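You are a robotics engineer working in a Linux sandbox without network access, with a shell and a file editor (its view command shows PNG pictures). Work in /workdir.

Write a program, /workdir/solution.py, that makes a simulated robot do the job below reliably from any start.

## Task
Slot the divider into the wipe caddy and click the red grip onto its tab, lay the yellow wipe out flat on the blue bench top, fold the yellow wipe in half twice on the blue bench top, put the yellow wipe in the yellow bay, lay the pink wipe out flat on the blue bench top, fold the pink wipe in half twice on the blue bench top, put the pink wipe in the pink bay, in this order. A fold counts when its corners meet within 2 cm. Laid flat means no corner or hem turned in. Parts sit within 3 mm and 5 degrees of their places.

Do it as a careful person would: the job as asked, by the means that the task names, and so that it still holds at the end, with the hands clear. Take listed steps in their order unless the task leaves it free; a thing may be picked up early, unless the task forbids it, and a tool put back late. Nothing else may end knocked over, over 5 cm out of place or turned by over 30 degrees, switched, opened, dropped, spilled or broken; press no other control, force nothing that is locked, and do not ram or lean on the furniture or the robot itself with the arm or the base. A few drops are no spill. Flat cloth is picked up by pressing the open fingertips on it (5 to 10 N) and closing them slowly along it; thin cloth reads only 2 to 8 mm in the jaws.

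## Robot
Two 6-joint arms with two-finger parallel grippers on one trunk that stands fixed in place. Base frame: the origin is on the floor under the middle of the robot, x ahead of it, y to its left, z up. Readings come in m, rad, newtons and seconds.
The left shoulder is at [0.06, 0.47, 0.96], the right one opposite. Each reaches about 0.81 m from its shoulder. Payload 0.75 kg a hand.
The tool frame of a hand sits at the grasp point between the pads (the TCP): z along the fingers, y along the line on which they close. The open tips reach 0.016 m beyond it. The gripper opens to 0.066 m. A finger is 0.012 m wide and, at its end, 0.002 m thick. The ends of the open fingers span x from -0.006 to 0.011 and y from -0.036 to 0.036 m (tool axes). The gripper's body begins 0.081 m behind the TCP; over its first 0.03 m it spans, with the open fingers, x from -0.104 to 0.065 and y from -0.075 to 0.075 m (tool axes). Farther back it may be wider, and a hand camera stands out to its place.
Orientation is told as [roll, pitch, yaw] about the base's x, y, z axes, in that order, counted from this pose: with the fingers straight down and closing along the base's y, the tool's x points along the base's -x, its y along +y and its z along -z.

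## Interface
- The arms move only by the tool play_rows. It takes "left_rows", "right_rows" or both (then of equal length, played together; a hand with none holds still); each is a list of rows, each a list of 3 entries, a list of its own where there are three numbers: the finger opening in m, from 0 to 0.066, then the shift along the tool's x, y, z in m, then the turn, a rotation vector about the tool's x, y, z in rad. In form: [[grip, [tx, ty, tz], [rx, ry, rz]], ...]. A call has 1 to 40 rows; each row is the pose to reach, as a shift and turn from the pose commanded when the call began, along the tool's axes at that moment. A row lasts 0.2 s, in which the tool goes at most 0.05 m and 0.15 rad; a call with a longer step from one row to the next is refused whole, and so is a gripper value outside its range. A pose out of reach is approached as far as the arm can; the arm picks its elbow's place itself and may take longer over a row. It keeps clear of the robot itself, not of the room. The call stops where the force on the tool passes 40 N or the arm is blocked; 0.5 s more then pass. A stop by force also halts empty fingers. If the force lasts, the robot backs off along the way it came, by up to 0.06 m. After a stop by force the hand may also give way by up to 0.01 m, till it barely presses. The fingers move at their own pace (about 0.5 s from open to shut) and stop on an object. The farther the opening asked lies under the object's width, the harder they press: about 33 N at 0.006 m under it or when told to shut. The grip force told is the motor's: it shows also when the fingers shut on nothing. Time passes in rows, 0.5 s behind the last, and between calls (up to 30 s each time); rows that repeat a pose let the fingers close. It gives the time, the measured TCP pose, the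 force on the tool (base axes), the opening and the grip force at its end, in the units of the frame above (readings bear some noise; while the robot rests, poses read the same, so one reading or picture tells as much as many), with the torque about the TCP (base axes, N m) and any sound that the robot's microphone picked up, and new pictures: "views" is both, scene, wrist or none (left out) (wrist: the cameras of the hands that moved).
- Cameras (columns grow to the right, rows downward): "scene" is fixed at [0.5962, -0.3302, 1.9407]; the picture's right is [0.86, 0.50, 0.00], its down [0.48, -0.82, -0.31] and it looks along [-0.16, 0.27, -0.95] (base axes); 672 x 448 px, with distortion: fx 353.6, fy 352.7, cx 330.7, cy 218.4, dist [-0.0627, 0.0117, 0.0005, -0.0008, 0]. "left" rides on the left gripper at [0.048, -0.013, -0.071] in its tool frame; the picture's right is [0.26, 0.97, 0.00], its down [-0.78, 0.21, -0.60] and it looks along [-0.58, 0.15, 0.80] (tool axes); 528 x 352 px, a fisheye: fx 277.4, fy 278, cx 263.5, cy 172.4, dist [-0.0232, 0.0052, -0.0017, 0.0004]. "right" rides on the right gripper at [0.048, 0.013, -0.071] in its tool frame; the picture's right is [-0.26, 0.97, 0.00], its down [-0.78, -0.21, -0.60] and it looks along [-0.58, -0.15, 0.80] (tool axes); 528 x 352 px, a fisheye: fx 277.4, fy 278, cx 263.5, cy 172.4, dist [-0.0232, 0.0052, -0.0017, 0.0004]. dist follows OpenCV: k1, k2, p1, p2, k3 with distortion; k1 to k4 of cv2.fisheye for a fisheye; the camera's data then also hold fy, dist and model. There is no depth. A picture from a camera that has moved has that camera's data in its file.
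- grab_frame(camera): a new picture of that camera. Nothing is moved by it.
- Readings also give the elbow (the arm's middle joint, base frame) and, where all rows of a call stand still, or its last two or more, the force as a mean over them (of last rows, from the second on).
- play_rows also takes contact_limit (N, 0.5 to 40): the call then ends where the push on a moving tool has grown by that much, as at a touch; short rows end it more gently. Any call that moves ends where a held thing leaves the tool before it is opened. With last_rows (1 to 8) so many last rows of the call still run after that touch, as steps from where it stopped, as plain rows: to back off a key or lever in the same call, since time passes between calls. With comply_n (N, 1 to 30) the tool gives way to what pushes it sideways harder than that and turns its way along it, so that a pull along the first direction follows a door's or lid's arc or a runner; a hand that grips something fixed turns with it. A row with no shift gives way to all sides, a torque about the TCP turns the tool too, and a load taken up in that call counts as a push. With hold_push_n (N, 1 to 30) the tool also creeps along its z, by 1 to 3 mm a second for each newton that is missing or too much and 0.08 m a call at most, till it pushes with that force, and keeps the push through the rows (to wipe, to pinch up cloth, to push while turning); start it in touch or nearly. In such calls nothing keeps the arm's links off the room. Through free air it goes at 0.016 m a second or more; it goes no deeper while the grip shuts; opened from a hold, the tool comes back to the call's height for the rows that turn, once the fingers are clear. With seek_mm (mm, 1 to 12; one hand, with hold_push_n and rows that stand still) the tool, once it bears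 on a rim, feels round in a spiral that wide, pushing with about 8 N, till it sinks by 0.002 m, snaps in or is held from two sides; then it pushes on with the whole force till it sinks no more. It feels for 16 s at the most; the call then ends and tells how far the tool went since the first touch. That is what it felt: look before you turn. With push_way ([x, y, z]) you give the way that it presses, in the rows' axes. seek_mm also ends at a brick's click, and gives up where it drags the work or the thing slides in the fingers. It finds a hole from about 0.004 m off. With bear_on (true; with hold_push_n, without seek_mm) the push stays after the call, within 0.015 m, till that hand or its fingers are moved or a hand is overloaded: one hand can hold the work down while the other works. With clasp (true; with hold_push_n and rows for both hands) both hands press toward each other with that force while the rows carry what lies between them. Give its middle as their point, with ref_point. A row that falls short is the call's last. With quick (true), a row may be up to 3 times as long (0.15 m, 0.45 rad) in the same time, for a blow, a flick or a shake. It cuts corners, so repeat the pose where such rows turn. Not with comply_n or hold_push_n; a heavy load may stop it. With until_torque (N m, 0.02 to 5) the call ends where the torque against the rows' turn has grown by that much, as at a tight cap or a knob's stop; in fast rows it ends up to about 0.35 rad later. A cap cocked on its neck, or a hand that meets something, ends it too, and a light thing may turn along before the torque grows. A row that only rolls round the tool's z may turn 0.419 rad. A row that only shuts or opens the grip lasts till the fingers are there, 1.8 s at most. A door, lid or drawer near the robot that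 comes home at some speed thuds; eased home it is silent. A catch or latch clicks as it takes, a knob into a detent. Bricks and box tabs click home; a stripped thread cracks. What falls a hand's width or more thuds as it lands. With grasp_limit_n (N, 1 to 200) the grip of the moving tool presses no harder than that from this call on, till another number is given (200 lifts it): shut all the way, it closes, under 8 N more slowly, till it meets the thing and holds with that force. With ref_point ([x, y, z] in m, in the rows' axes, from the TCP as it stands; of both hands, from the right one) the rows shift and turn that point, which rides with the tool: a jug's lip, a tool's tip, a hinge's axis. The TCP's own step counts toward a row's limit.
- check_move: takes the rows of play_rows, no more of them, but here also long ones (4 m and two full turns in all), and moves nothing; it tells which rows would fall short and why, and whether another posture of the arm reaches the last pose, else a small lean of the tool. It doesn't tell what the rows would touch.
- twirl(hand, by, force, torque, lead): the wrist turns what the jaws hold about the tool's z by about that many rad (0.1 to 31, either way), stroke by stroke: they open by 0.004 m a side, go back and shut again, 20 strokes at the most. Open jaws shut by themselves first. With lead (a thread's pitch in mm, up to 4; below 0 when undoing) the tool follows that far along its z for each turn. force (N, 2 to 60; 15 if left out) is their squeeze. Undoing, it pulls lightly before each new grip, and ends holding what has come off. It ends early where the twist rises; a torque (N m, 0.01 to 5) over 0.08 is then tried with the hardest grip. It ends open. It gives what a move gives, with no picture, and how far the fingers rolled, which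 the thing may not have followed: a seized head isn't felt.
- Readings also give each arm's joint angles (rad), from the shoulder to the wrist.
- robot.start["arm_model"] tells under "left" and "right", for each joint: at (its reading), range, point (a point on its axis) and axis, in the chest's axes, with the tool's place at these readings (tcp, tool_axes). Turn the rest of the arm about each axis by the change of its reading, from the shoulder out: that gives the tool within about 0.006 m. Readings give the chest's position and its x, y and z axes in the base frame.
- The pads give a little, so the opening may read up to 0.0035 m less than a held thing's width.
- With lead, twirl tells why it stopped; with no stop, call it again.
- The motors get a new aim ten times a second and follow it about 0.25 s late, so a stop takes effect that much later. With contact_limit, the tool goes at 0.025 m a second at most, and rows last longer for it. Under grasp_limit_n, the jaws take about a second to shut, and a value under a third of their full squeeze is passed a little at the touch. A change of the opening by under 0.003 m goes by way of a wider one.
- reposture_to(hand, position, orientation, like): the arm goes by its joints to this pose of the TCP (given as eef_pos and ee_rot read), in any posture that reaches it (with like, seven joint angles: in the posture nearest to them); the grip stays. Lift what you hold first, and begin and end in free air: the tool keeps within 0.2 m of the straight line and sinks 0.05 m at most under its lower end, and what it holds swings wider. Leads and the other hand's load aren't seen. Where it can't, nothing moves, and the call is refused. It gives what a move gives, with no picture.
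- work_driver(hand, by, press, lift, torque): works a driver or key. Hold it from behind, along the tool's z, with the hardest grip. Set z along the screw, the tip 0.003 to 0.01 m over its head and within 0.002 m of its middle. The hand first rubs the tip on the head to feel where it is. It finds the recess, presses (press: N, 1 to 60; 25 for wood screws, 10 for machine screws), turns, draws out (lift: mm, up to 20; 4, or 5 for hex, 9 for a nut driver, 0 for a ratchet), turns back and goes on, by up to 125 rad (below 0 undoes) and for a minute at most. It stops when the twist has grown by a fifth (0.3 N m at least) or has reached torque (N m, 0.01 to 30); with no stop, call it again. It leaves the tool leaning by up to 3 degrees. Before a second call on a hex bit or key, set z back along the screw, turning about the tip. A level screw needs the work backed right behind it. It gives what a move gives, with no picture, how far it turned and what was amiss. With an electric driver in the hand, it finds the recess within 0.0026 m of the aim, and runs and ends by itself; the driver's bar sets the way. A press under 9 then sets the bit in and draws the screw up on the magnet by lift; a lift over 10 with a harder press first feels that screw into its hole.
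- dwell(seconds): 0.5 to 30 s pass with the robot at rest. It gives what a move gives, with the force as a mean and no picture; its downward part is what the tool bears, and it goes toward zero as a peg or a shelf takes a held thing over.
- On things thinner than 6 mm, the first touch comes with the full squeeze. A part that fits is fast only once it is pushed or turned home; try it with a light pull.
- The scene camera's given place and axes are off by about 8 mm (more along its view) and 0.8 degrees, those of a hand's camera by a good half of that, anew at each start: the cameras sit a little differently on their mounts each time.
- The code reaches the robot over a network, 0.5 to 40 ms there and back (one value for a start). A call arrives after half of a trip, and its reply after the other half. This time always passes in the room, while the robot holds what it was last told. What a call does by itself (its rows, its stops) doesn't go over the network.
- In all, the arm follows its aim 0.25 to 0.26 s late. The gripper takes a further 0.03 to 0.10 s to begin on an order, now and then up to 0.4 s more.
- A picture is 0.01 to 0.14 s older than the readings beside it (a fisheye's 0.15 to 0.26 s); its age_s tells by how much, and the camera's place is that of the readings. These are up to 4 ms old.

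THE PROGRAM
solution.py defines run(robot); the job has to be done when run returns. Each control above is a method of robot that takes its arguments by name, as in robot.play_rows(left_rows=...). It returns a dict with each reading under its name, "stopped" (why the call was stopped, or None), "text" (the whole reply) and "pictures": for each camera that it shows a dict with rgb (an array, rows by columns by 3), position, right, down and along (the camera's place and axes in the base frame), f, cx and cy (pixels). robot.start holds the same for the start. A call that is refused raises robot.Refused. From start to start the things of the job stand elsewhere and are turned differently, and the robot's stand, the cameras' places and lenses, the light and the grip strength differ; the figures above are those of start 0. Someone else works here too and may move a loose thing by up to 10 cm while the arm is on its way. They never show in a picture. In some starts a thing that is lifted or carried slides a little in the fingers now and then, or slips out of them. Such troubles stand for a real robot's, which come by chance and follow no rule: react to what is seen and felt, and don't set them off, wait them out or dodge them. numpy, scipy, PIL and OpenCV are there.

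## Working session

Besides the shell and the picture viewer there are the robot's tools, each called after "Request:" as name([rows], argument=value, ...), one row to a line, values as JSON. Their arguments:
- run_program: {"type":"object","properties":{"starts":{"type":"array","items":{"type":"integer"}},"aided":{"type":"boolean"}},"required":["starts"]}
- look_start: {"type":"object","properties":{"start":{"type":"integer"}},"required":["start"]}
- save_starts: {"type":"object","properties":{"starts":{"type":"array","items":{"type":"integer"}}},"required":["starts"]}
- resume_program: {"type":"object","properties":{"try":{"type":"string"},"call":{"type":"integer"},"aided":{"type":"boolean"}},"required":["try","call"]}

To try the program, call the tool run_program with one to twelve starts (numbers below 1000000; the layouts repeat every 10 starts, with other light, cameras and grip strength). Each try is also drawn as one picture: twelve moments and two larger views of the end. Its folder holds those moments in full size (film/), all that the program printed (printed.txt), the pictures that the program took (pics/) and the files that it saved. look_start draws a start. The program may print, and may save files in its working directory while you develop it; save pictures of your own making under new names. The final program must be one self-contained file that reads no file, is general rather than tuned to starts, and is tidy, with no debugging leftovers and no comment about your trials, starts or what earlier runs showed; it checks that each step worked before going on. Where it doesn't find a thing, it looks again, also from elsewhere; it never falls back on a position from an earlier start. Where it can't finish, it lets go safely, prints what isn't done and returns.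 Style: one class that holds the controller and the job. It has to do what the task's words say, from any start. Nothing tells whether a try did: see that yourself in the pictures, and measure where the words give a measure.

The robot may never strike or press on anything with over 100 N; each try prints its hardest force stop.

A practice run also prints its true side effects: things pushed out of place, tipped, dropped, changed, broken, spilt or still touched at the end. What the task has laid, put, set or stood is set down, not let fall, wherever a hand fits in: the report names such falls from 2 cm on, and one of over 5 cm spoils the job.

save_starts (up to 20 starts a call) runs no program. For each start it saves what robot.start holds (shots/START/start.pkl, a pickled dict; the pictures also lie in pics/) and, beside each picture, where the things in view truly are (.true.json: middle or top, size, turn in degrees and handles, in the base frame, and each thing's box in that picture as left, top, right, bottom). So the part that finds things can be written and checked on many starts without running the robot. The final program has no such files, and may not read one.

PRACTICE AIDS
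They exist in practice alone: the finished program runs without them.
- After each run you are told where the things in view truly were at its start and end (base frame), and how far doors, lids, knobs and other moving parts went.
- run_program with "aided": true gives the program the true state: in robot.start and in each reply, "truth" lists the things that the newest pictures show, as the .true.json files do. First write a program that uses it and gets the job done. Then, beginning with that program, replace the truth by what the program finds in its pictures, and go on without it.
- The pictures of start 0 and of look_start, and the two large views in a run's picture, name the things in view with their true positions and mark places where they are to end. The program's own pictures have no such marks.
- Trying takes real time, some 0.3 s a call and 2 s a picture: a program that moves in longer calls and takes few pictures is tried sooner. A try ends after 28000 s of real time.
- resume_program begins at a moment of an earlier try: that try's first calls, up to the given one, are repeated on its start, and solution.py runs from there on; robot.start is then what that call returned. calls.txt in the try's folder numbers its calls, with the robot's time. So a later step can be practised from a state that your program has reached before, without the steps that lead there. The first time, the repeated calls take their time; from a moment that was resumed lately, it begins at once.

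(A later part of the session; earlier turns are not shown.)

```bash
cd /workdir; cat dev/const.py dev/core.py
```

```text
"""Fits a divider and its grip into a wipe caddy, then spreads, folds and stows two wipes.

The arms first calibrate themselves on the bench and the caddy. From then on all poses are
true poses in the base frame, in metres and radians.
"""
from contextlib import suppress
from itertools import product
from types import SimpleNamespace

import cv2
import numpy as np
from scipy import ndimage
from scipy.optimize import least_squares
from scipy.spatial import KDTree
from scipy.spatial.transform import Rotation

HANDS = ("left", "right")
SIDE = {"left": 1, "right": -1}
OTHER = {"left": "right", "right": "left"}
TRIES = 4
ROUNDS = 10
UP = np.array([0.0, 0.0, 1.0])
DOWN = np.diag([-1.0, 1.0, -1.0])

# The arms. Joints: base, shoulder, elbow, forearm roll, wrist, tool roll.
REACH_MARGIN = 0.02
SAG = np.array([0.0, 0.015, 0.010, 0.0, 0.001, 0.0])
STICTION = np.array([0.003, 0.009, 0.008, 0.0015, 0.002, 0.004])
STIFFNESS = np.array([250.0, 250.0, 250.0, 80.0, 80.0, 50.0])
OPEN = 0.066
TIP = 0.016
FINGER_MIDDLE = 0.0027
PAD_MIDDLE = np.array([0.0015, 0.0, -0.007])
# Straight edges of a finger (tool axes, y from its pad): one end, the other end, the way out.
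FINGER_EDGES = np.array([[[-0.0021, 0.0, TIP], [-0.0146, 0.0034, -0.019], [-1, -1, 0]],
                         [[0.0075, 0.0, TIP], [-0.0021, 0.0, TIP], [0, -1, 1]],
                         [[0.0075, 0.0022, TIP], [0.0116, 0.0108, -0.004], [1, 1, 0]]])
# Balls that cover a gripper (tool axes): x, y, z and radius.
HAND_BALLS = np.array([[0.002, -0.01, 0.0, 0.011], [0.002, 0.01, 0.0, 0.011], [0, -0.015, -0.024, 0.018],
                       [0, 0.015, -0.024, 0.018], [0, -0.03, -0.055, 0.025], [0, 0.03, -0.055, 0.025],
                       [0, -0.05, -0.09, 0.032], [0, 0.05, -0.09, 0.032], [-0.08, 0, -0.105, 0.034],
                       [0.042, 0, -0.085, 0.034], [0, 0, -0.145, 0.045], [0, 0, -0.2, 0.045]])
PLATFORM_X, PLATFORM_Z = 0.16, 0.83
NEAREST = 0.28

# The things. The caddy's own x runs from the yellow bay to the pink one.
BENCH_Z = 0.74
BENCH_SIZE = (0.59, 1.29)
CADDY_SIZE = (0.40, 0.20)
CADDY_FLOOR = BENCH_Z + 0.004
CADDY_RIM = BENCH_Z + 0.04
LABEL_SIZE = (0.05, 0.13)
LABEL_X = {"yellow": -0.07, "pink": 0.13}
BAY_SIZE = (0.196, 0.196)
BAY_X = {"yellow": -0.10, "pink": 0.10}
REST_SIZE = (0.12, 0.044)
REST_SEAT = BENCH_Z + 0.006
GRIP_SIZE = (0.05, 0.018, 0.022)
DIVIDER_HEIGHT, TAB_HEIGHT = 0.048, 0.018
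# The boxes of the two parts: middle and size, from the middle of the part's lower side.
DIVIDER = np.array([[[0, 0, DIVIDER_HEIGHT / 2], [0.192, 0.004, DIVIDER_HEIGHT]],
                    [[0, 0, DIVIDER_HEIGHT + TAB_HEIGHT / 2], [0.036, 0.004, TAB_HEIGHT]]])
GRIP = np.array([[[0, 0, GRIP_SIZE[2] / 2], GRIP_SIZE]])
GRIP_SEAT = CADDY_FLOOR + 0.052
GRIP_TOP = GRIP_SEAT + GRIP_SIZE[2]
TRAY_SIZE = (0.24, 0.19)
TRAY_RIM = BENCH_Z + 0.025
OVERHANG = 0.008
WIPE = 0.29
WIPE_THICKNESS = 0.0022
PINCH_PUSH = 7.0
# Pinches across a border: how far the fingertips stand inside and outside it, and the step between them.
HEM = (0.025, 0.008, 0.002)
SPINE = (0.025, 0.012, 0.0045)
SQUEEZE_DEPTH, SQUEEZE_WIDTH, SQUEEZE_PUSH = 0.014, 0.046, 5.0
SLIDE_PUSH = 4.0
# The fingertips' way in the first fold, in two legs: how far short of the far edge, and how high.
FIRST_FOLD = (((0.135, 0.10), (0.085, 0.068)), ((0.044, 0.04), (0.012, 0.02)))
# In the second: how far the right hand is short, how far the left leads, how high, and the share of the right's turn.
SECOND_FOLD = ((0.215, 0.0, 0.125, 0.4), (0.145, 0.013, 0.10, 0.7), (0.098, 0.026, 0.06, 0.9), (0.07, 0.038, 0.025, 1.0))
# Into a bay: the caddy's own y, and how high.
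OVER_RIM = ((0.115, 0.07), (0.05, 0.07), (0.0, 0.06), (-0.04, 0.04), (-0.06, 0.015))

# The level map onto which pictures are drawn: its corner, its cells and their size.
MAP_CORNER = np.array([0.05, -0.80])
MAP_SHAPE = (450, 850)
CELL = 0.002


class WipeJob:
    """The controller of both arms, and the job."""

    def __init__(self, robot):
        self.robot = robot
        self.reply = start = robot.start
        points = {hand: np.array(start["arm_model"][hand]["point"]) for hand in HANDS}
        self.shoulder = {hand: start["chest position"] + points[hand][1] for hand in HANDS}
        chain = np.vstack([points["left"][[1, 3, 5]], start["arm_model"]["left"]["tcp"]])
        self.links = np.linalg.norm(np.diff(chain, axis=0), axis=1)
        self.offset = {hand: np.zeros(6) for hand in HANDS}
        self.lag = {hand: SAG.copy() for hand in HANDS}
        self.goal = {hand: self.read_joints(hand) for hand in HANDS}
        self.grip = {hand: OPEN for hand in HANDS}
        self.push = {hand: 0.0 for hand in HANDS}
        self.mount = {}
        for hand in HANDS:
            position, axes = self.read_pose(hand)
            place, camera = camera_of(start["pictures"][hand])
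            self.mount[hand] = axes.T @ (place - position), axes.T @ camera
        self.scene_pose = camera_of(start["pictures"]["scene"])
        self.caddy = self.bench = self.tab = self.wall = self.site = self.colour = None
        self.trays, self.homes = {}, {}
        self.snapped, self.relaid, self.facing = False, 0, 0.0

    # ------------------------------------------------------------ kinematics

    def joints(self, hand, position, axes):
        """Joint angles for a tool pose; a pose out of reach gives the nearest that is not."""
        upper, fore, tool = self.links
        wrist = position - tool * axes[:, 2] - self.shoulder[hand]
        span = min(np.linalg.norm(wrist), upper + fore - 0.003)
        slope = np.arctan2(np.hypot(wrist[0], wrist[1]), wrist[2])
        lift = slope - np.arccos((upper ** 2 + span ** 2 - fore ** 2) / (2 * upper * span))
        forearm = slope + np.arccos((fore ** 2 + span ** 2 - upper ** 2) / (2 * fore * span))
        m = (rot_z(heading(wrist)) @ rot_y(forearm)).T @ axes
        roll = wrap(np.arctan2(m[1, 2], m[0, 2]), np.pi) if abs(m[1, 2]) > 1e-9 else 0.0
        m = rot_z(-roll) @ m
        return np.array([heading(wrist), lift, forearm - lift, roll, np.arctan2(m[0, 2], m[2, 2]),
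                         np.arctan2(m[1, 0], m[1, 1])])

    def forward(self, hand, q):
        upper, fore, tool = self.links
        forearm = rot_z(q[0]) @ rot_y(q[1] + q[2])
        axes = forearm @ rot_z(q[3]) @ rot_y(q[4]) @ rot_z(q[5])
        elbow = self.shoulder[hand] + upper * (rot_z(q[0]) @ rot_y(q[1]))[:, 2]
        return elbow + fore * forearm[:, 2] + tool * axes[:, 2], axes

    def reaches(self, hand, position, axes, margin=REACH_MARGIN):
        span = np.linalg.norm(position - self.links[2] * axes[:, 2] - self.shoulder[hand])
        if not 0.14 < span < self.links[0] + self.links[1] - margin:
            return False
        q = self.joints(hand, position, axes)
        return -1.5 < q[1] < 1.33 and abs(q[3]) < min(1.45, 0.01 + 4 * abs(q[4])) and -1.7 < q[4] < 2.05 and abs(q[5]) < 2.9

    def read_pose(self, hand):
        return np.array(self.reply[hand + "_eef_pos"]), from_rpy(self.reply[hand + "_ee_rot"])

    def read_joints(self, hand):
        q = self.joints(hand, *self.read_pose(hand))
        wrist = np.array(self.reply[hand + "_joint angles"][4:]) * [-SIDE[hand], 1, -SIDE[hand]]
        return q if np.abs(q[3:] - wrist).max() < 0.01 else np.r_[q[:3], wrist]

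    def pose(self, hand):
        """Where the tool truly is."""
        return self.forward(hand, self.read_joints(hand) + self.offset[hand])

    def target(self, hand):
        """Where the tool was last sent."""
        return self.forward(hand, self.goal[hand])

    def levers(self, hand, q):
        """How fast each joint raises the tool."""
        return np.array([self.forward(hand, q + step)[0][2] - self.forward(hand, q)[0][2] for step in 1e-5 * np.eye(6)]) / 1e-5

    def command(self, hand, state):
        """The pose to command for a state: the joints' goal, their lag and a downward push."""
        goal, lag, push = state[:6], state[6:12], state[12]
        strain = -push * self.levers(hand, goal) / STIFFNESS if push else 0.0
        return self.forward(hand, goal - self.offset[hand] - lag + strain)

    def aim(self, hand):
        """The pose that the robot holds as commanded."""
        return self.command(hand, np.r_[self.goal[hand], self.lag[hand], self.push[hand]])

    def opening(self, hand):
        return self.reply[hand + "_opening"]

    def bearing(self, hand, point):
        return heading(point - self.shoulder[hand])

    def tip(self, hand):
        """Where the fingertips were last sent."""
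        position, axes = self.target(hand)
        return position + TIP * axes[:, 2]

    def yaw(self, hand):
        """The tool's turn about the upright, were it not leaning."""
        axes = self.target(hand)[1]
        tilt = np.cross(axes[:, 2], -UP)
        return heading(turn(unit(tilt) * np.arccos(np.clip(-axes[2, 2], -1, 1))) @ -axes[:, 0])

    def stance(self, hand, tip, yaw, level=False, least=0.0, tilt=np.eye(3)):
        """The most upright pose with the fingertips at a point, or None; level keeps both equally high, but for tilt."""
        toward = self.bearing(hand, tip)
        if level:
            toward = yaw + np.pi * (np.cos(yaw - toward) < 0)
        for lean in np.arange(least, 0.85 if level else 1.6, 0.02):
            axes = tilt @ attitude(yaw, lean, toward)
            if self.reaches(hand, tip - TIP * axes[:, 2], axes):
                return tip - TIP * axes[:, 2], axes
        return None

    def balls(self, hand, pose):
        """Middles and radii of balls that cover the gripper and the forearm."""
        q = self.joints(hand, *pose)
        forearm = (rot_z(q[0]) @ rot_y(q[1] + q[2]))[:, 2]
        middles = pose[0] + HAND_BALLS[:, :3] @ pose[1].T
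        return np.vstack([middles, middles[-1] - np.outer([0.06, 0.12, 0.18], forearm)]), np.r_[HAND_BALLS[:, 3], [0.04] * 3]

    def boxes(self, but=None):
        """What stands in the hands' way: x, y and heading, size and top of each."""
        trays = [(pose, TRAY_SIZE, TRAY_RIM) for shade, pose in self.trays.items() if shade != but]
        return [(np.array([PLATFORM_X - 1, 0, 0]), (2, 2), PLATFORM_Z), (self.caddy, CADDY_SIZE, CADDY_RIM),
                (self.caddy, (GRIP_SIZE[1], GRIP_SIZE[0]), GRIP_TOP)] + trays

    def clearance(self, poses, but=None):
        """How much room there is between the two arms, and between them and the things round them."""
        balls = [self.balls(hand, pose) for hand, pose in poses.items()]
        middles, radii = map(np.concatenate, zip(*balls))
        room = min(np.min(np.hypot(outside(pose, size, middles), np.maximum(middles[:, 2] - top, 0)) - radii)
                   for pose, size, top in self.boxes(but))
        if len(balls) == 2:
            (a, ra), (b, rb) = balls
            room = min(room, np.min(np.linalg.norm(a[:, None] - b, axis=2) - ra[:, None] - rb))
        return room

    # ------------------------------------------------------------ moving

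    def lag_for(self, lag, motion):
        """The lag of the soft joints after they have been driven the given way."""
        low, high = SAG - STICTION, SAG + STICTION
        return np.where(motion > 0.0007, np.clip(lag, low - 0.012, low),
                        np.where(motion < -0.0007, np.clip(lag, high, high + 0.012), lag))

    def play(self, paths, grips=None, pushes=None, hold=0, **options):
        """Runs the hands through equally long lists of joint angles. Gives why it stopped, or None.

        grips and pushes give a hand's opening and downward force, for all rows or for each."""
        count = len(next(iter(paths.values())))
        states = {}
        for hand, path in paths.items():
            openings = np.broadcast_to((grips or {}).get(hand, self.grip[hand]), count)
            forces = np.broadcast_to((pushes or {}).get(hand, 0.0), count)
            states[hand] = [np.r_[self.goal[hand], self.lag[hand], self.push[hand], self.grip[hand]]]
            for goal, force, opening in zip(path, forces, openings):
                last = states[hand][-1]
                states[hand].append(np.r_[goal, self.lag_for(last[6:12], goal - last[:6]), force, opening])
        steps = [0.0]
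        for k in range(count):
            ends = [[self.command(hand, states[hand][k + i]) for i in (0, 1)] for hand in paths]
            parts = int(max(max(np.linalg.norm(b[0] - a[0]) / 0.046, np.linalg.norm(turn_of(a[1].T @ b[1])) / 0.14)
                            for a, b in ends)) + 1
            steps += [k + (i + 1) / parts for i in range(parts)]
        steps += [count] * hold
        for first in range(0, len(steps) - 1, 40):
            part = steps[first:first + 41]
            for hand in paths:
                origin, axes = self.aim(hand)
                rows = options[hand + "_rows"] = []
                for state in between(states[hand], part[1:]):
                    position, turned = self.command(hand, state)
                    rows.append([float(state[13]), (axes.T @ (position - origin)).tolist(),
                                 turn_of(axes.T @ turned).tolist()])
            self.reply = self.robot.play_rows(**options)
            self.snapped |= "snap" in self.reply["text"]
            for hand in paths:
                self.take_up(hand, between(states[hand], np.linspace(part[0], part[-1], 200)))
            if self.reply["stopped"]:
                break
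        return self.reply["stopped"]

    def take_up(self, hand, states):
        """Notes which command stands after a call that was to run through these states."""
        stopped, state = self.reply["stopped"], states[-1]
        if stopped:
            here = self.read_pose(hand)[0]
            state = min(states, key=lambda state: np.linalg.norm(self.command(hand, state)[0] - here))
            if "row's line" not in stopped:
                state = np.r_[self.read_joints(hand) + self.offset[hand], np.zeros(7), state[13]]
        elif hand + " hand out of reach" in self.reply["text"] \
                and np.linalg.norm(self.pose(hand)[0] - self.forward(hand, state[:6])[0]) > 0.008:
            state = np.r_[self.read_joints(hand) + self.offset[hand], state[6:]]
        self.goal[hand], self.lag[hand], self.push[hand], self.grip[hand] = state[:6], state[6:12], state[12], state[13]

    def glide(self, routes, speed=0.17, **options):
        """Moves the hands together along straight lines through equally long lists of poses."""
        poses = {hand: [self.target(hand)] + list(route) for hand, route in routes.items()}
        paths = {hand: [] for hand in routes}
        for leg in range(len(next(iter(routes.values())))):
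            legs = {hand: (p[leg], p[leg + 1][0] - p[leg][0], turn_of(p[leg][1].T @ p[leg + 1][1]))
                    for hand, p in poses.items()}
            count = int(np.ceil(max(max(np.linalg.norm(shift) / (0.2 * speed), np.linalg.norm(spin) / 0.11, 1)
                                    for _, shift, spin in legs.values()) - 0.01))
            for hand, ((position, axes), shift, spin) in legs.items():
                paths[hand] += [self.joints(hand, position + shift * t, axes @ turn(spin * t))
                                for t in np.arange(1, count + 1) / count]
        return self.play(paths, **options)

    def move(self, hand, position, axes=None, grip=None, **options):
        axes = self.target(hand)[1] if axes is None else axes
        grips = None if grip is None else {hand: grip}
        return self.glide({hand: [(np.asarray(position, float), axes)]}, grips=grips, **options)

    def shift(self, hand, by, **options):
        return self.move(hand, self.target(hand)[0] + by, **options)

    def swing(self, poses, floor=None, **options):
        """Moves the hands to their poses by their joints; between its ends the way stays above floor."""
        def raised(hand, q, lowest):
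            position, axes = self.forward(hand, q)
            arm = self.joints(hand, at(position, max(position[2], lowest)), axes)[:3]
            return np.r_[arm, q[3], q[4] + (q[1:3] - arm[1:3]).sum() * np.cos(q[3]), q[5]]

        ends = {hand: (self.goal[hand], self.joints(hand, *pose)) for hand, pose in poses.items()}
        count = int(max(np.abs((b - a) / [0.06, 0.08, 0.08, 0.12, 0.12, 0.12]).max() for a, b in ends.values())) + 1
        paths = {}
        for hand, (a, b) in ends.items():
            lowest = min(self.target(hand)[0][2], poses[hand][0][2]) if floor is None else floor
            paths[hand] = [raised(hand, q, lowest) for q in np.linspace(a, b, count + 1)] + [b]
        return self.play(paths, **options)

    def carry(self, routes, speed=0.15, lean=0.0, **options):
        """Takes the fingertips together through equally long lists of (x, y, z, yaw), leaning as needed."""
        marks = {hand: np.vstack([np.r_[self.tip(hand), self.yaw(hand)], route]) for hand, route in routes.items()}
        for hand, table in marks.items():
            bearings = np.array([self.bearing(hand, mark[:3]) for mark in table])
            table[:, 3] = bearings + wrap(table[:, 3] - bearings)
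        legs = np.max([np.maximum(np.linalg.norm(np.diff(table[:, :3], axis=0), axis=1) / (0.2 * speed),
                                  np.abs(np.diff(table[:, 3])) / 0.12) for table in marks.values()], 0)
        counts = np.maximum(np.ceil(legs - 0.01), 1)
        steps = np.concatenate([k + np.arange(1, count + 1) / count for k, count in enumerate(counts)])
        paths = {}
        for hand, table in marks.items():
            poses = [self.stance(hand, mark[:3], mark[3], least=lean) for mark in between(table, np.r_[0, steps])]
            if any(pose is None for pose in poses):
                raise RuntimeError("the %s hand cannot reach" % hand)
            rest = turn_of(self.target(hand)[1] @ poses[0][1].T)
            paths[hand] = []
            for k, (position, axes) in enumerate(poses[1:]):
                eased = turn(rest * max(0, 1 - (k + 1) / 10)) @ axes
                paths[hand].append(self.joints(hand, position + TIP * (axes - eased)[:, 2], eased))
        if self.play(paths, **options):
            raise RuntimeError("the move was stopped")

    def set_grip(self, grips, rows=1, hold=0, **options):
        """Takes the fingers evenly to these openings, over so many rows."""
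        return self.play({hand: [self.goal[hand]] * rows for hand in grips}, hold=hold, grips={
            hand: np.linspace(self.grip[hand], end, rows + 1)[1:] for hand, end in grips.items()},
            pushes=dict(self.push), **options)

    def anchor(self, hand):
        """Makes the robot's command equal to the tracked one again; only in free air."""
        position, axes = self.aim(hand)
        try:
            self.reply = self.robot.reposture_to(hand=hand, position=position.tolist(), orientation=to_rpy(axes).tolist())
        except self.robot.Refused:
            self.goal[hand] = self.read_joints(hand) + self.offset[hand]

    def park(self, hands=HANDS, aside=0.0):
        """Takes the hands out of the scene camera's way."""
        poses = {hand: (self.shoulder[hand] + [0.19 - aside / 2, (0.08 + aside) * SIDE[hand], 0.08], attitude(0.4 * SIDE[hand]))
                 for hand in hands}
        poses = {hand: pose for hand, pose in poses.items() if np.linalg.norm(pose[0] - self.target(hand)[0]) > 0.02}
        if poses:
            self.swing(poses)

    # ------------------------------------------------------------ looking

    def look(self, camera):
        """A new view with the calibrated pose of its camera; a hand should have come to rest."""
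        view = make_view(self.robot.grab_frame(camera=camera)["pictures"][camera])
        if camera == "scene":
            view.place, view.axes = self.scene_pose
        else:
            view.joints = self.read_joints(camera)
            view.place, view.axes = self.camera_pose(camera, view.joints, self.offset[camera], self.mount[camera])
        return view

    def camera_pose(self, hand, q, offset, mount):
        position, axes = self.forward(hand, q + offset)
        return position + axes @ mount[0], axes @ mount[1]

    def fit_caddy(self, view, caddy):
        """The caddy's pose fitted to its edges in a view, or None where too few of them are seen."""
        for reach, scale in ((9, 3), (4, 1)):
            edges = furniture_edges(view, caddy, self.bench, reach, bench_too=False)
            if len(edges[0]) < 25:
                return None
            fit = least_squares(lambda pose: furniture_misfit(view, view.place, view.axes, pose, self.bench, edges),
                                caddy, x_scale=[1, 1, 5], loss="cauchy", f_scale=scale, max_nfev=12)
            caddy = fit.x
        log('fit_caddy', len(edges[0]), np.sum(np.abs(fit.fun) < 1), (1000 * (caddy - self.caddy)).round(1))  # dev
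        return caddy if np.sum(np.abs(fit.fun) < 1) > max(20, 0.5 * len(fit.fun)) else None

    def overview(self, known=None):
        """A scene picture with both arms out of the way, and the caddy's pose in it.

        Once wipes cover its labels, the caddy is looked for round its known pose."""
        for attempt in range(TRIES):
            self.park(aside=0.05 * attempt)
            view = self.look("scene")
            caddy = find_caddy(view)
            if known is not None:
                fitted = self.fit_caddy(view, follow_caddy(view, known, self.bench) if caddy is None else caddy)
                caddy = caddy if fitted is None else fitted
            if caddy is not None:
                return view, caddy
        raise RuntimeError("the caddy was not found")

    def survey(self):
        """Takes an overview and notes the caddy's place if it has been moved."""
        view, caddy = self.overview(self.caddy)
        if apart(caddy, self.caddy) > 0.003:
            self.caddy = caddy
        return view

    def calibration_poses(self, hand):
        """Varied poses from which a hand sees the labels and the edges of the bench."""
        if hand == "right":
            spots = [(-0.10, 0.0, 0.21, 0.0, 0.0), (-0.02, -0.08, 0.15, 1.3, 0.0), (-0.14, -0.04, 0.12, 0.3, 0.3),
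                     (-0.03, 0.08, 0.15, -1.3, 0.1), (-0.10, 0.22, 0.17, -0.7, 0.5)]
        else:
            spots = [(-0.10, 0.25, 0.21, -0.9, 0.2), (-0.13, 0.16, 0.14, -0.4, 0.5), (0.02, 0.30, 0.15, -1.7, 0.3),
                     (-0.12, 0.42, 0.24, -1.1, 0.0)]
        for x, y, height, yaw, lean in spots:
            position = placed(self.caddy, [x, y, BENCH_Z + height])
            for more in np.arange(0, 0.8, 0.05):
                axes = attitude(self.caddy[2] + yaw, lean + more, self.bearing(hand, position))
                if self.reaches(hand, position, axes, 0.02):
                    yield position, axes
                    break

    def calibrate(self):
        """Fits the joint offsets, the cameras' mounts and the furniture's place to pictures of it.

        Gives whether the caddy has stood still meanwhile."""
        scene, self.caddy = self.overview()
        self.bench = find_bench(scene)
        first = dict(self.mount), self.scene_pose, np.r_[self.caddy, self.bench]
        arm_spread = [0.03, 0.012, 0.012, 0.08, 0.04, 0.06] + [0.004] * 3 + [0.008] * 3
        spread = np.array(arm_spread * 2 + [0.008] * 3 + [0.012] * 3 + [0.05] * 6)
        shots = [("scene", scene)]

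        def unpack(x):
            arms = {hand: (part[:6], (first[0][hand][0] + part[6:9], turn(part[9:]) @ first[0][hand][1]))
                    for hand, part in zip(HANDS, (x[:12], x[12:24]))}
            return arms, (first[1][0] + x[24:27], turn(x[27:30]) @ first[1][1]), first[2] + x[30:]

        def misfit(x, scale):
            arms, scene_pose, furniture = unpack(x)
            errors = []
            for camera, view in shots:
                pose = scene_pose if camera == "scene" else self.camera_pose(camera, view.joints, *arms[camera])
                errors.append(furniture_misfit(view, *pose, furniture[:3], furniture[3:], view.edges)
                              * (3 if camera == "scene" else 1))
                if camera != "scene":
                    (place, axes), (seen, points, alongs) = arms[camera][1], view.fingers
                    errors.append(line_misfit(view, place, seen @ axes.T, points, alongs))
            errors = np.concatenate(errors) / scale
            return np.r_[0.3 * np.sign(errors) * np.sqrt(np.log1p(errors ** 2)), x / spread]

        def refit(x, views, rounds):
            for reach, scale in rounds:
                for camera, view in views:
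                    view.edges = furniture_edges(view, self.caddy, self.bench, reach)
                    if camera != "scene":
                        view.fingers = finger_edges(view, self.mount[camera], 18 if reach > 10 else reach)
                x = least_squares(misfit, x, args=(scale,), x_scale=spread, max_nfev=6).x
                arms, self.scene_pose, furniture = unpack(x)
                self.caddy, self.bench = furniture[:3], furniture[3:]
                for hand in HANDS:
                    self.goal[hand] = self.goal[hand] + arms[hand][0] - self.offset[hand]
                    self.offset[hand], self.mount[hand] = arms[hand]
                for camera, view in shots:
                    view.place, view.axes = self.scene_pose if camera == "scene" \
                        else self.camera_pose(camera, view.joints, *arms[camera])
            return x

        x = refit(np.zeros(36), shots, ((6, 6), (3, 2)))
        for hand in HANDS[::-1]:
            for pose in self.calibration_poses(hand):
                self.swing({hand: pose}, hold=2)
                view = self.look(hand)
                view.axes = view.axes @ best_turn(view, self.caddy, self.bench)
                shots.append((hand, view))
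                x = refit(x, shots[-1:], ((14, 4), (5, 1.5)))
            self.park([hand])
        refit(x, shots, ((5, 1.5), (3, 1.0)))
        return apart(find_caddy(scene), self.overview()[1]) < 0.006
```

```bash
cd /workdir; cat dev/cloth.py dev/fold.py dev/job.py
```

```text
    # ------------------------------------------------------------ holding a wipe

    def wipe_mask(self, view, z=BENCH_Z + WIPE_THICKNESS):
        """Where the wipe covers the level map, or None."""
        label = placed(self.caddy, rectangle([LABEL_X[self.colour], 0, 0], *np.add(LABEL_SIZE, 0.03)))
        mask = to_map(view, getattr(view, self.colour), z) & map_polygon(outline_of(self.bench, np.add(BENCH_SIZE, 0.1)))
        found = [blob for blob in blobs(shrunk(grown(mask, 1), 1), 800) if np.sum(blob & ~map_polygon(label)) > 400]
        return ndimage.binary_fill_holes(found[0]) if found else None

    def wipe_shape(self):
        """The four-sided figure that the wipe makes on the bench, seen with both arms away; or None."""
        self.park()
        mask = self.wipe_mask(self.look("scene"))
        quad = None if mask is None else quad_of(mask)
        report(self, quad)  # dev
        return quad

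    def holds(self, *hands):
        return all(self.grip[hand] == 0 and self.opening(hand) > 0.001 for hand in hands)

    def sight_corner(self, hand, corner, ahead, aside):
        """Where a hand's camera sees the corner that is expected at a point.

        The wipe ends there toward the two directions ahead and aside."""
        def border(start, along, across, offsets):
            steps = np.arange(-0.04, 0.04, 0.0005)
            pixels = project(view, start + offsets[:, None, None] * across + steps[:, None] * along)
            cloth, bare = (sample(mask, pixels) > 0.5 for mask in (getattr(view, self.colour), view.blue))
            ends = cloth[:, :-7] & ~cloth[:, 1:-6] & bare[:, 7:]
            found = [steps[np.flatnonzero(line)[-1]] for line in ends if line.any()]
            return np.median(found) if len(found) > 2 else None

        view, corner = self.look(hand), at(corner, BENCH_Z + WIPE_THICKNESS)
        beyond = border(corner, ahead, aside, np.arange(-0.045, -0.014, 0.003))
        if beyond is None:
            raise RuntimeError("the wipe's corner is not where it was")
        beside = border(corner + beyond * ahead, aside, ahead, np.arange(-0.026, -0.007, 0.002))
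        seen = corner + beyond * ahead + (beside or 0.0) * aside
        log('corner', hand, round(1000 * beyond), beside and round(1000 * beside), 'truth', nearest(self, seen))  # dev
        return seen

    def pinch_pose(self, hand, point, out, yaw, style, lean=0.0):
        """The pose with one fingertip on the wipe, inset from a point of its border, and one on the bench; or None."""
        inset, gap, step = style
        middle = at(point, BENCH_Z + step / 2 - 0.0006) + (gap - inset) / 2 * way(out)
        pose = self.stance(hand, middle, yaw, True, lean, turn(step / (inset + gap) * way(out + np.pi / 2)))
        return pose and (pose[0] - pose[1] @ PAD_MIDDLE * [1, 1, 0], pose[1])

    def hover(self, poses, height=0.045, grip=OPEN):
        """Brings the hands over their poses, ready to look."""
        if any(pose is None for pose in poses.values()):
            raise RuntimeError("the wipe is out of reach")
        self.swing({hand: (position + height * UP, axes) for hand, (position, axes) in poses.items()},
                   grips=dict.fromkeys(poses, grip), floor=GRIP_TOP + 0.04)
        for hand in poses:
            self.anchor(hand)

    def pinch(self, poses, width, outs=None, push=PINCH_PUSH):
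        """Presses the open fingertips on the wipe, closes them slowly and lifts a little.

        With outs, only the finger that stands toward that heading moves."""
        if any(pose is None for pose in poses.values()):
            raise RuntimeError("the wipe is out of reach")
        self.glide({hand: [(position + 0.03 * UP, axes), (position, axes)] for hand, (position, axes) in poses.items()},
                   grips=dict.fromkeys(poses, width), pushes=dict.fromkeys(poses, 2.0), speed=0.06, hold=1)
        high = {hand: self.pose(hand)[0][2] - poses[hand][0][2] for hand in poses}
        log('down', {h: ((1000 * (self.pose(h)[0] - poses[h][0])).round(1).tolist(), np.arccos(-poses[h][1][2, 2]).round(2)) for h in poses})  # dev
        if max(high.values()) > 0.016:
            raise RuntimeError("the fingers have met something")
        pushes = {hand: push - high[hand] / np.sum(self.levers(hand, self.goal[hand]) ** 2 / STIFFNESS) for hand in poses}
        self.play({hand: [self.goal[hand]] for hand in poses}, pushes=pushes, hold=1)
        steps = np.linspace(0, 1, round(width / 0.006) + 1)[1:]
        slides = {hand: width / 2 * way(outs[hand]) if outs else 0.0 for hand in poses}
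        while len(steps):
            stopped = self.play({hand: [self.joints(hand, position - t * slides[hand], axes) for t in steps]
                                 for hand, (position, axes) in poses.items()},
                                grips=dict.fromkeys(poses, width * (1 - steps)), pushes=pushes, hold=1)
            steps = steps[1:][width * (1 - steps[1:]) < max(map(self.opening, poses))] if stopped else []
        self.glide({hand: [(position - 1.2 * slides[hand] + 0.015 * UP, axes)] for hand, (position, axes) in poses.items()},
                   speed=0.06, hold=1)
        log('pinched', [self.opening(h) for h in poses])  # dev
        self.check_hold(*poses)

    def check_hold(self, *hands):
        if not self.holds(*hands):
            raise RuntimeError("the wipe is not in the fingers")

    def leaning(self, hand, tip, axes):
        """The pose with the fingertips at a point, leaning from these axes no more than the arm's reach needs."""
        for lean in np.arange(0, 1.0, 0.02):
            leant = turn(lean * way(self.bearing(hand, tip) - np.pi / 2)) @ axes
            if self.reaches(hand, tip - TIP * leant[:, 2], leant, 0.01):
                return tip - TIP * leant[:, 2], leant
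        raise RuntimeError("the %s hand cannot reach" % hand)

    def lead(self, routes, axes, speed=0.1, **options):
        """Takes the wipe through equally long lists of points for the fingertips, each tool with its axes."""
        if self.glide({hand: [self.leaning(hand, tip, axes[hand]) for tip in route] for hand, route in routes.items()},
                      speed=speed, **options):
            raise RuntimeError("the move was stopped")
        self.check_hold(*routes)

    def let_go(self, outs, width=0.04, stroke=0.024):
        """Opens the fingers away from what they hold and lifts them so that it tips over toward these headings."""
        tips, axes = {hand: self.tip(hand) for hand in outs}, {hand: self.target(hand)[1] for hand in outs}
        steps = np.linspace(0, 1, 4)[1:]
        self.play({hand: [self.joints(hand, *self.leaning(hand, tips[hand] + t * width / 2 * way(outs[hand]), axes[hand]))
                          for t in steps] for hand in outs}, grips=dict.fromkeys(outs, 0.003 + width * steps), hold=1)
        self.glide({hand: [self.leaning(hand, tips[hand] + (width / 2 + ahead) * way(outs[hand]) + up * UP, axes[hand])
                           for ahead, up in ((0.004, 0.008), (stroke, 0.012), (stroke, 0.09))] for hand in outs}, speed=0.06)

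    def rise(self, *hands, by=0.0):
        self.glide({hand: [self.leaning(hand, self.tip(hand) + by + 0.07 * UP, self.target(hand)[1])] for hand in hands}, speed=0.1)

    def put_down(self):
        """Lowers the wipe onto the free part of the bench, if a hand still has it, and takes both hands away."""
        for hand in sorted(HANDS, key=self.holds):
            self.release(hand)

    def release(self, hand):
        tip = self.tip(hand)
        if self.holds(hand) and not self.holds(OTHER[hand]) and tip[2] > BENCH_Z + 0.045:
            far, near = (self.site + [x, 0.05 * SIDE[hand], 0] for x in (0.23, 0.03))
            with suppress(RuntimeError):
                self.carry({hand: [np.r_[at(point, z), self.bearing(hand, far)] for point, z in (
                    (tip, max(tip[2], BENCH_Z + 0.3)), (far, BENCH_Z + 0.34), (near, BENCH_Z + 0.03))]})
        self.set_grip({hand: max(0.03, self.grip[hand])}, rows=2)
        self.move(hand, *self.leaning(hand, at(self.tip(hand), max(self.tip(hand)[2] + 0.03, GRIP_TOP + 0.04)), self.target(hand)[1]))
        self.park([hand])

    # ------------------------------------------------------------ folding and stowing a wipe

    def fold_over(self, quad):
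        """Lays the near edge of the flat wipe on the far one, a hand beside each corner."""
        near, aside = {"right": 0, "left": 3}, 0.03
        across = unit(quad.corners[3] - quad.corners[0])
        back = heading(across) + np.pi / 2

        def pinch_at(hand, corner):
            return self.pinch_pose(hand, corner - SIDE[hand] * aside * across, back, back - SIDE[hand] * np.pi / 2, HEM, 0.1)

        self.hover({hand: pinch_at(hand, quad.corners[near[hand]]) for hand in HANDS})
        poses = {hand: pinch_at(hand, self.sight_corner(hand, quad.corners[near[hand]], way(back), SIDE[hand] * across))
                 for hand in HANDS}
        self.pinch(poses, HEM[0] + HEM[1], dict.fromkeys(HANDS, back))
        axes = {hand: poses[hand][1] for hand in HANDS}
        retreat = min(self.tip(hand)[0] for hand in HANDS) - NEAREST
        tops = {hand: at(self.tip(hand), BENCH_Z + 0.13) + retreat * way(back) for hand in HANDS}
        self.lead({hand: [tops[hand]] for hand in HANDS}, axes, hold=2)
        goals = {hand: tops[hand] - 0.205 * way(back) + SIDE[hand] * aside * across for hand in HANDS}
        for marks in FIRST_FOLD:
            goals = {hand: self.sight_corner(hand, goals[hand], -way(back), SIDE[hand] * across) for hand in HANDS}
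            along = unit(goals["left"] - goals["right"])
            ahead = np.cross(along, UP)
            self.lead({hand: [at(goals[hand], BENCH_Z + z) - SIDE[hand] * (aside - 0.0015) * along - short * ahead
                              for short, z in marks] for hand in HANDS},
                      {hand: rot_z(heading(along) - heading(across)) @ axes[hand] for hand in HANDS}, speed=0.08, hold=2)
        log('laid', [rel(self, h, truth(self, h))  for h in HANDS], [(1000 * (self.pose(h)[0] - self.target(h)[0])).round() for h in HANDS])  # dev
        self.let_go(dict.fromkeys(HANDS, heading(ahead)))
        for hand in HANDS: self.anchor(hand); self.look(hand)  # dev

    def slide(self, routes, width):
        """Sets the fingertips down on the folded wipe and slides it over the bench, through lists of poses."""
        self.hover({hand: route[0] for hand, route in routes.items()}, grip=width)
        for part, push in ((slice(1), 2.0), (slice(1), SLIDE_PUSH), (slice(1, None), SLIDE_PUSH)):
            if self.glide({hand: route[part] for hand, route in routes.items()}, speed=0.07, pushes=dict.fromkeys(routes, push), hold=1):
                raise RuntimeError("the move was stopped")
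        log('slid', {h: (1000 * (self.pose(h)[0] - routes[h][-1][0])).round(1) for h in routes})  # dev
        self.rise(*routes)

    def turn_strip(self, strip):
        """Turns the wipe that is folded once so that it runs away from the robot, its hems toward the caddy."""
        centre = at(strip.corners.mean(0), BENCH_Z + 0.002)
        length = heading(strip.corners[2:].mean(0) - strip.corners[:2].mean(0))
        goal = np.array([self.site[0] + 0.01 + WIPE / 2, np.clip(0, self.wall + 0.14, self.wall + 0.18), centre[2]])
        routes = {hand: [] for hand in HANDS}
        for t, hand in product(np.linspace(0, 1, 9), HANDS):
            angle = (1 - t) * length
            middle = between([centre, [goal[0], self.wall + 0.18, goal[2]], goal], np.interp(t, [0, 0.4, 0.6, 1], [0, 1, 1, 2]))
            routes[hand].append(self.stance(hand, middle + SIDE[hand] * 0.1 * way(angle), angle - SIDE[hand] * np.pi / 2, least=0.2))
        log('room', [self.clearance({h: routes[h][k] for h in HANDS}).round(3) for k in range(9)])  # dev
        self.slide(routes, 0.0)

    def squeeze_pose(self, hand, corner, out):
        """The pose with a fingertip on the bench on either side of a corner that points toward out; or None."""
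        pose = self.stance(hand, at(corner, BENCH_Z) - SQUEEZE_DEPTH * way(out), out + np.pi, True)
        return pose and (pose[0] - FINGER_MIDDLE * pose[1][:, 0], pose[1])

    def fold_again(self, strip):
        """Lays the near end of the strip on the far one.

        The left hand pinches it beside the first fold. The right one squeezes the two loose corners from
        their sides, which alone catches the lower one too. They stay curled back until they are let go."""
        near = {"right": 0, "left": 3}
        across = unit(strip.corners[3] - strip.corners[0])
        ahead = np.cross(across, UP)
        back, out = heading(-ahead), heading(-ahead - across)

        def pinch_at(hand, corner):
            if hand == "right":
                return self.squeeze_pose(hand, corner, out)
            return self.pinch_pose(hand, corner - 0.02 * across, back, back - np.pi / 2, SPINE, 0.45)

        self.hover({hand: pinch_at(hand, strip.corners[near[hand]]) for hand in HANDS}, 0.035)
        poses = {hand: pinch_at(hand, self.sight_corner(hand, strip.corners[near[hand]], -ahead, SIDE[hand] * across))
                 for hand in HANDS}
        log('room', self.clearance(poses))  # dev
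        self.pinch({"right": poses["right"]}, SQUEEZE_WIDTH, push=SQUEEZE_PUSH)
        self.pinch({"left": poses["left"]}, SPINE[0] + SPINE[1], {"left": back})
        log('held', rel(self, 'right', truth(self, 'right')))  # dev
        starts = {hand: at(self.tip(hand), BENCH_Z) + (self.tip("right") - self.tip(hand)) @ ahead * ahead for hand in HANDS}
        length = 0.215
        for short, lead, z, share in SECOND_FOLD:
            self.lead({hand: [starts[hand] + (length - short + lead * (hand == "left")) * ahead + z * UP] for hand in HANDS},
                      {"left": poses["left"][1], "right": attitude(out + np.pi - share * np.pi / 2)}, speed=0.08, hold=2)
            log('at', self.opening('right'), rel(self, 'right', truth(self, 'right')), 'room %.3f' % self.clearance({h: self.target(h) for h in HANDS}))  # dev
            if short == length:
                length = (self.sight_corner("left", starts["left"] + length * ahead, ahead, across) - starts["left"]) @ ahead
        self.set_grip(dict.fromkeys(HANDS, 0.03), rows=3, hold=2)
        self.rise(*HANDS, by=0.02 * ahead)
        self.facing = back
        for hand in HANDS: self.anchor(hand); self.look(hand)  # dev

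    def stow_plan(self):
        """Where the pack is to lie before it is drawn into its bay, and the heading in which its fold is to face."""
        for skew in np.arange(0, 0.65, 0.1):
            out = self.caddy[2] - np.pi / 2 + skew
            fold = placed(self.caddy, [BAY_X[self.colour] - 0.1 * skew, CADDY_SIZE[1] / 2 + 0.05 + 0.05 * skew, BENCH_Z])
            pose = self.pinch_pose("right", fold, out, out + np.pi / 2, SPINE)
            if pose is not None and pose[1][2, 2] < -0.74:
                break
        return fold - WIPE / 4 * way(out), out

    def slide_pack(self, start, goal, spin):
        """Slides and turns the pack with the open fingers of the hand that reaches it best."""
        options, shares = [], np.linspace(0, 1, 9)
        for hand, lead in product(HANDS, (0.0, 0.3, -0.3)):
            yaws = self.bearing(hand, goal) + (shares - 0.5) * spin + lead
            route = [self.stance(hand, at(spot, BENCH_Z + 0.006), yaw, True) for spot, yaw in zip(between([start, goal], shares), yaws)]
            if all(pose is not None and self.clearance({hand: pose}) > 0.01 for pose in route):
                options.append((max(axes[2, 2] for _, axes in route), hand, route))
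        if not options:
            raise RuntimeError("the wipe is out of reach")
        _, hand, route = min(options, key=lambda option: option[0])
        self.park([OTHER[hand]])
        self.slide({hand: route}, OPEN)

    def turn_pack(self, pack):
        """Slides the wipe that is folded twice up to its bay, the second fold first."""
        centre, out = at(pack.corners.mean(0), BENCH_Z), side_facing(pack, self.facing)[1]
        goal, facing = self.stow_plan()
        turned = at([min(goal[0], centre[0]), max(goal[1], self.wall + 0.125)], BENCH_Z)
        self.slide_pack(centre, turned, wrap(facing - out))
        self.facing = facing
        if np.linalg.norm(goal - turned) > 0.01:
            self.slide_pack(turned, goal, 0.0)

    def lies_ready(self, pack):
        goal, facing = self.stow_plan()
        return measures(pack, WIPE / 2, WIPE / 2) and np.linalg.norm((pack.corners.mean(0) - goal)[:2]) < 0.025 \
            and abs(wrap(side_facing(pack, self.facing)[1] - facing)) < 0.25

    def stow(self, pack):
        """Pinches the pack by its fold, draws it over the caddy's rim and lays it in its bay."""
        fold, out = side_facing(pack, self.facing)
        route = [placed(self.caddy, [BAY_X[self.colour], y, BENCH_Z + z]) for y, z in OVER_RIM]
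        pose = self.pinch_pose("right", fold, out, out + np.pi / 2, SPINE)
        self.hover({"right": pose})
        self.pinch({"right": pose}, SPINE[0] + SPINE[1], {"right": out})
        self.lead({"right": [at(self.tip("right"), BENCH_Z + 0.05)]}, {"right": pose[1]}, speed=0.08)
        self.lead({"right": route}, {"right": attitude(self.caddy[2])}, speed=0.08, hold=1)
        log('in bay', pairs(truth(self, 'right')))  # dev
        self.let_go({"right": self.caddy[2] - np.pi / 2}, 0.02, 0.004)
        self.anchor('right'); self.look('right')  # dev

    # ------------------------------------------------------------ the job

    def lies_in_bay(self, pack):
        bay = np.r_[placed(self.caddy, [BAY_X[self.colour], 0, 0])[:2], self.caddy[2]]
        return measures(pack, WIPE / 2, WIPE / 2) and outside(bay, BAY_SIZE, pack.corners).max() == 0

    def put_away(self):
        """Lays the wipe out, folds it twice and stows it, looking at it after each step.

        A step that has changed nothing is repeated. Where the wipe has come out wrong, it is laid out anew."""
        steps = [(self.lay_out, self.lies_flat),
                 (self.fold_over, lambda strip: measures(strip, WIPE / 2, WIPE)),
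                 (self.turn_strip, lambda strip: measures(strip, WIPE, WIPE / 2)),
                 (self.fold_again, lambda pack: measures(pack, WIPE / 2, WIPE / 2)),
                 (self.turn_pack, self.lies_ready),
                 (self.stow, self.lies_in_bay)]
        done, quad, self.relaid = 0, self.wipe_shape(), 0
        for _ in range(ROUNDS):
            step, has_worked = steps[done]
            log('STEP', self.colour, step.__name__)  # dev
            try:
                step(quad)
            except RuntimeError as trouble:
                log('TROUBLE', trouble)  # dev
                self.put_down()
            quad = self.wipe_shape()
            if has_worked(quad):
                done += 1
            elif done and not steps[done - 1][1](quad):
                done = self.relaid = 0
            if done == len(steps):
                return
        raise RuntimeError("the %s wipe does not lie folded in its bay" % self.colour)
```

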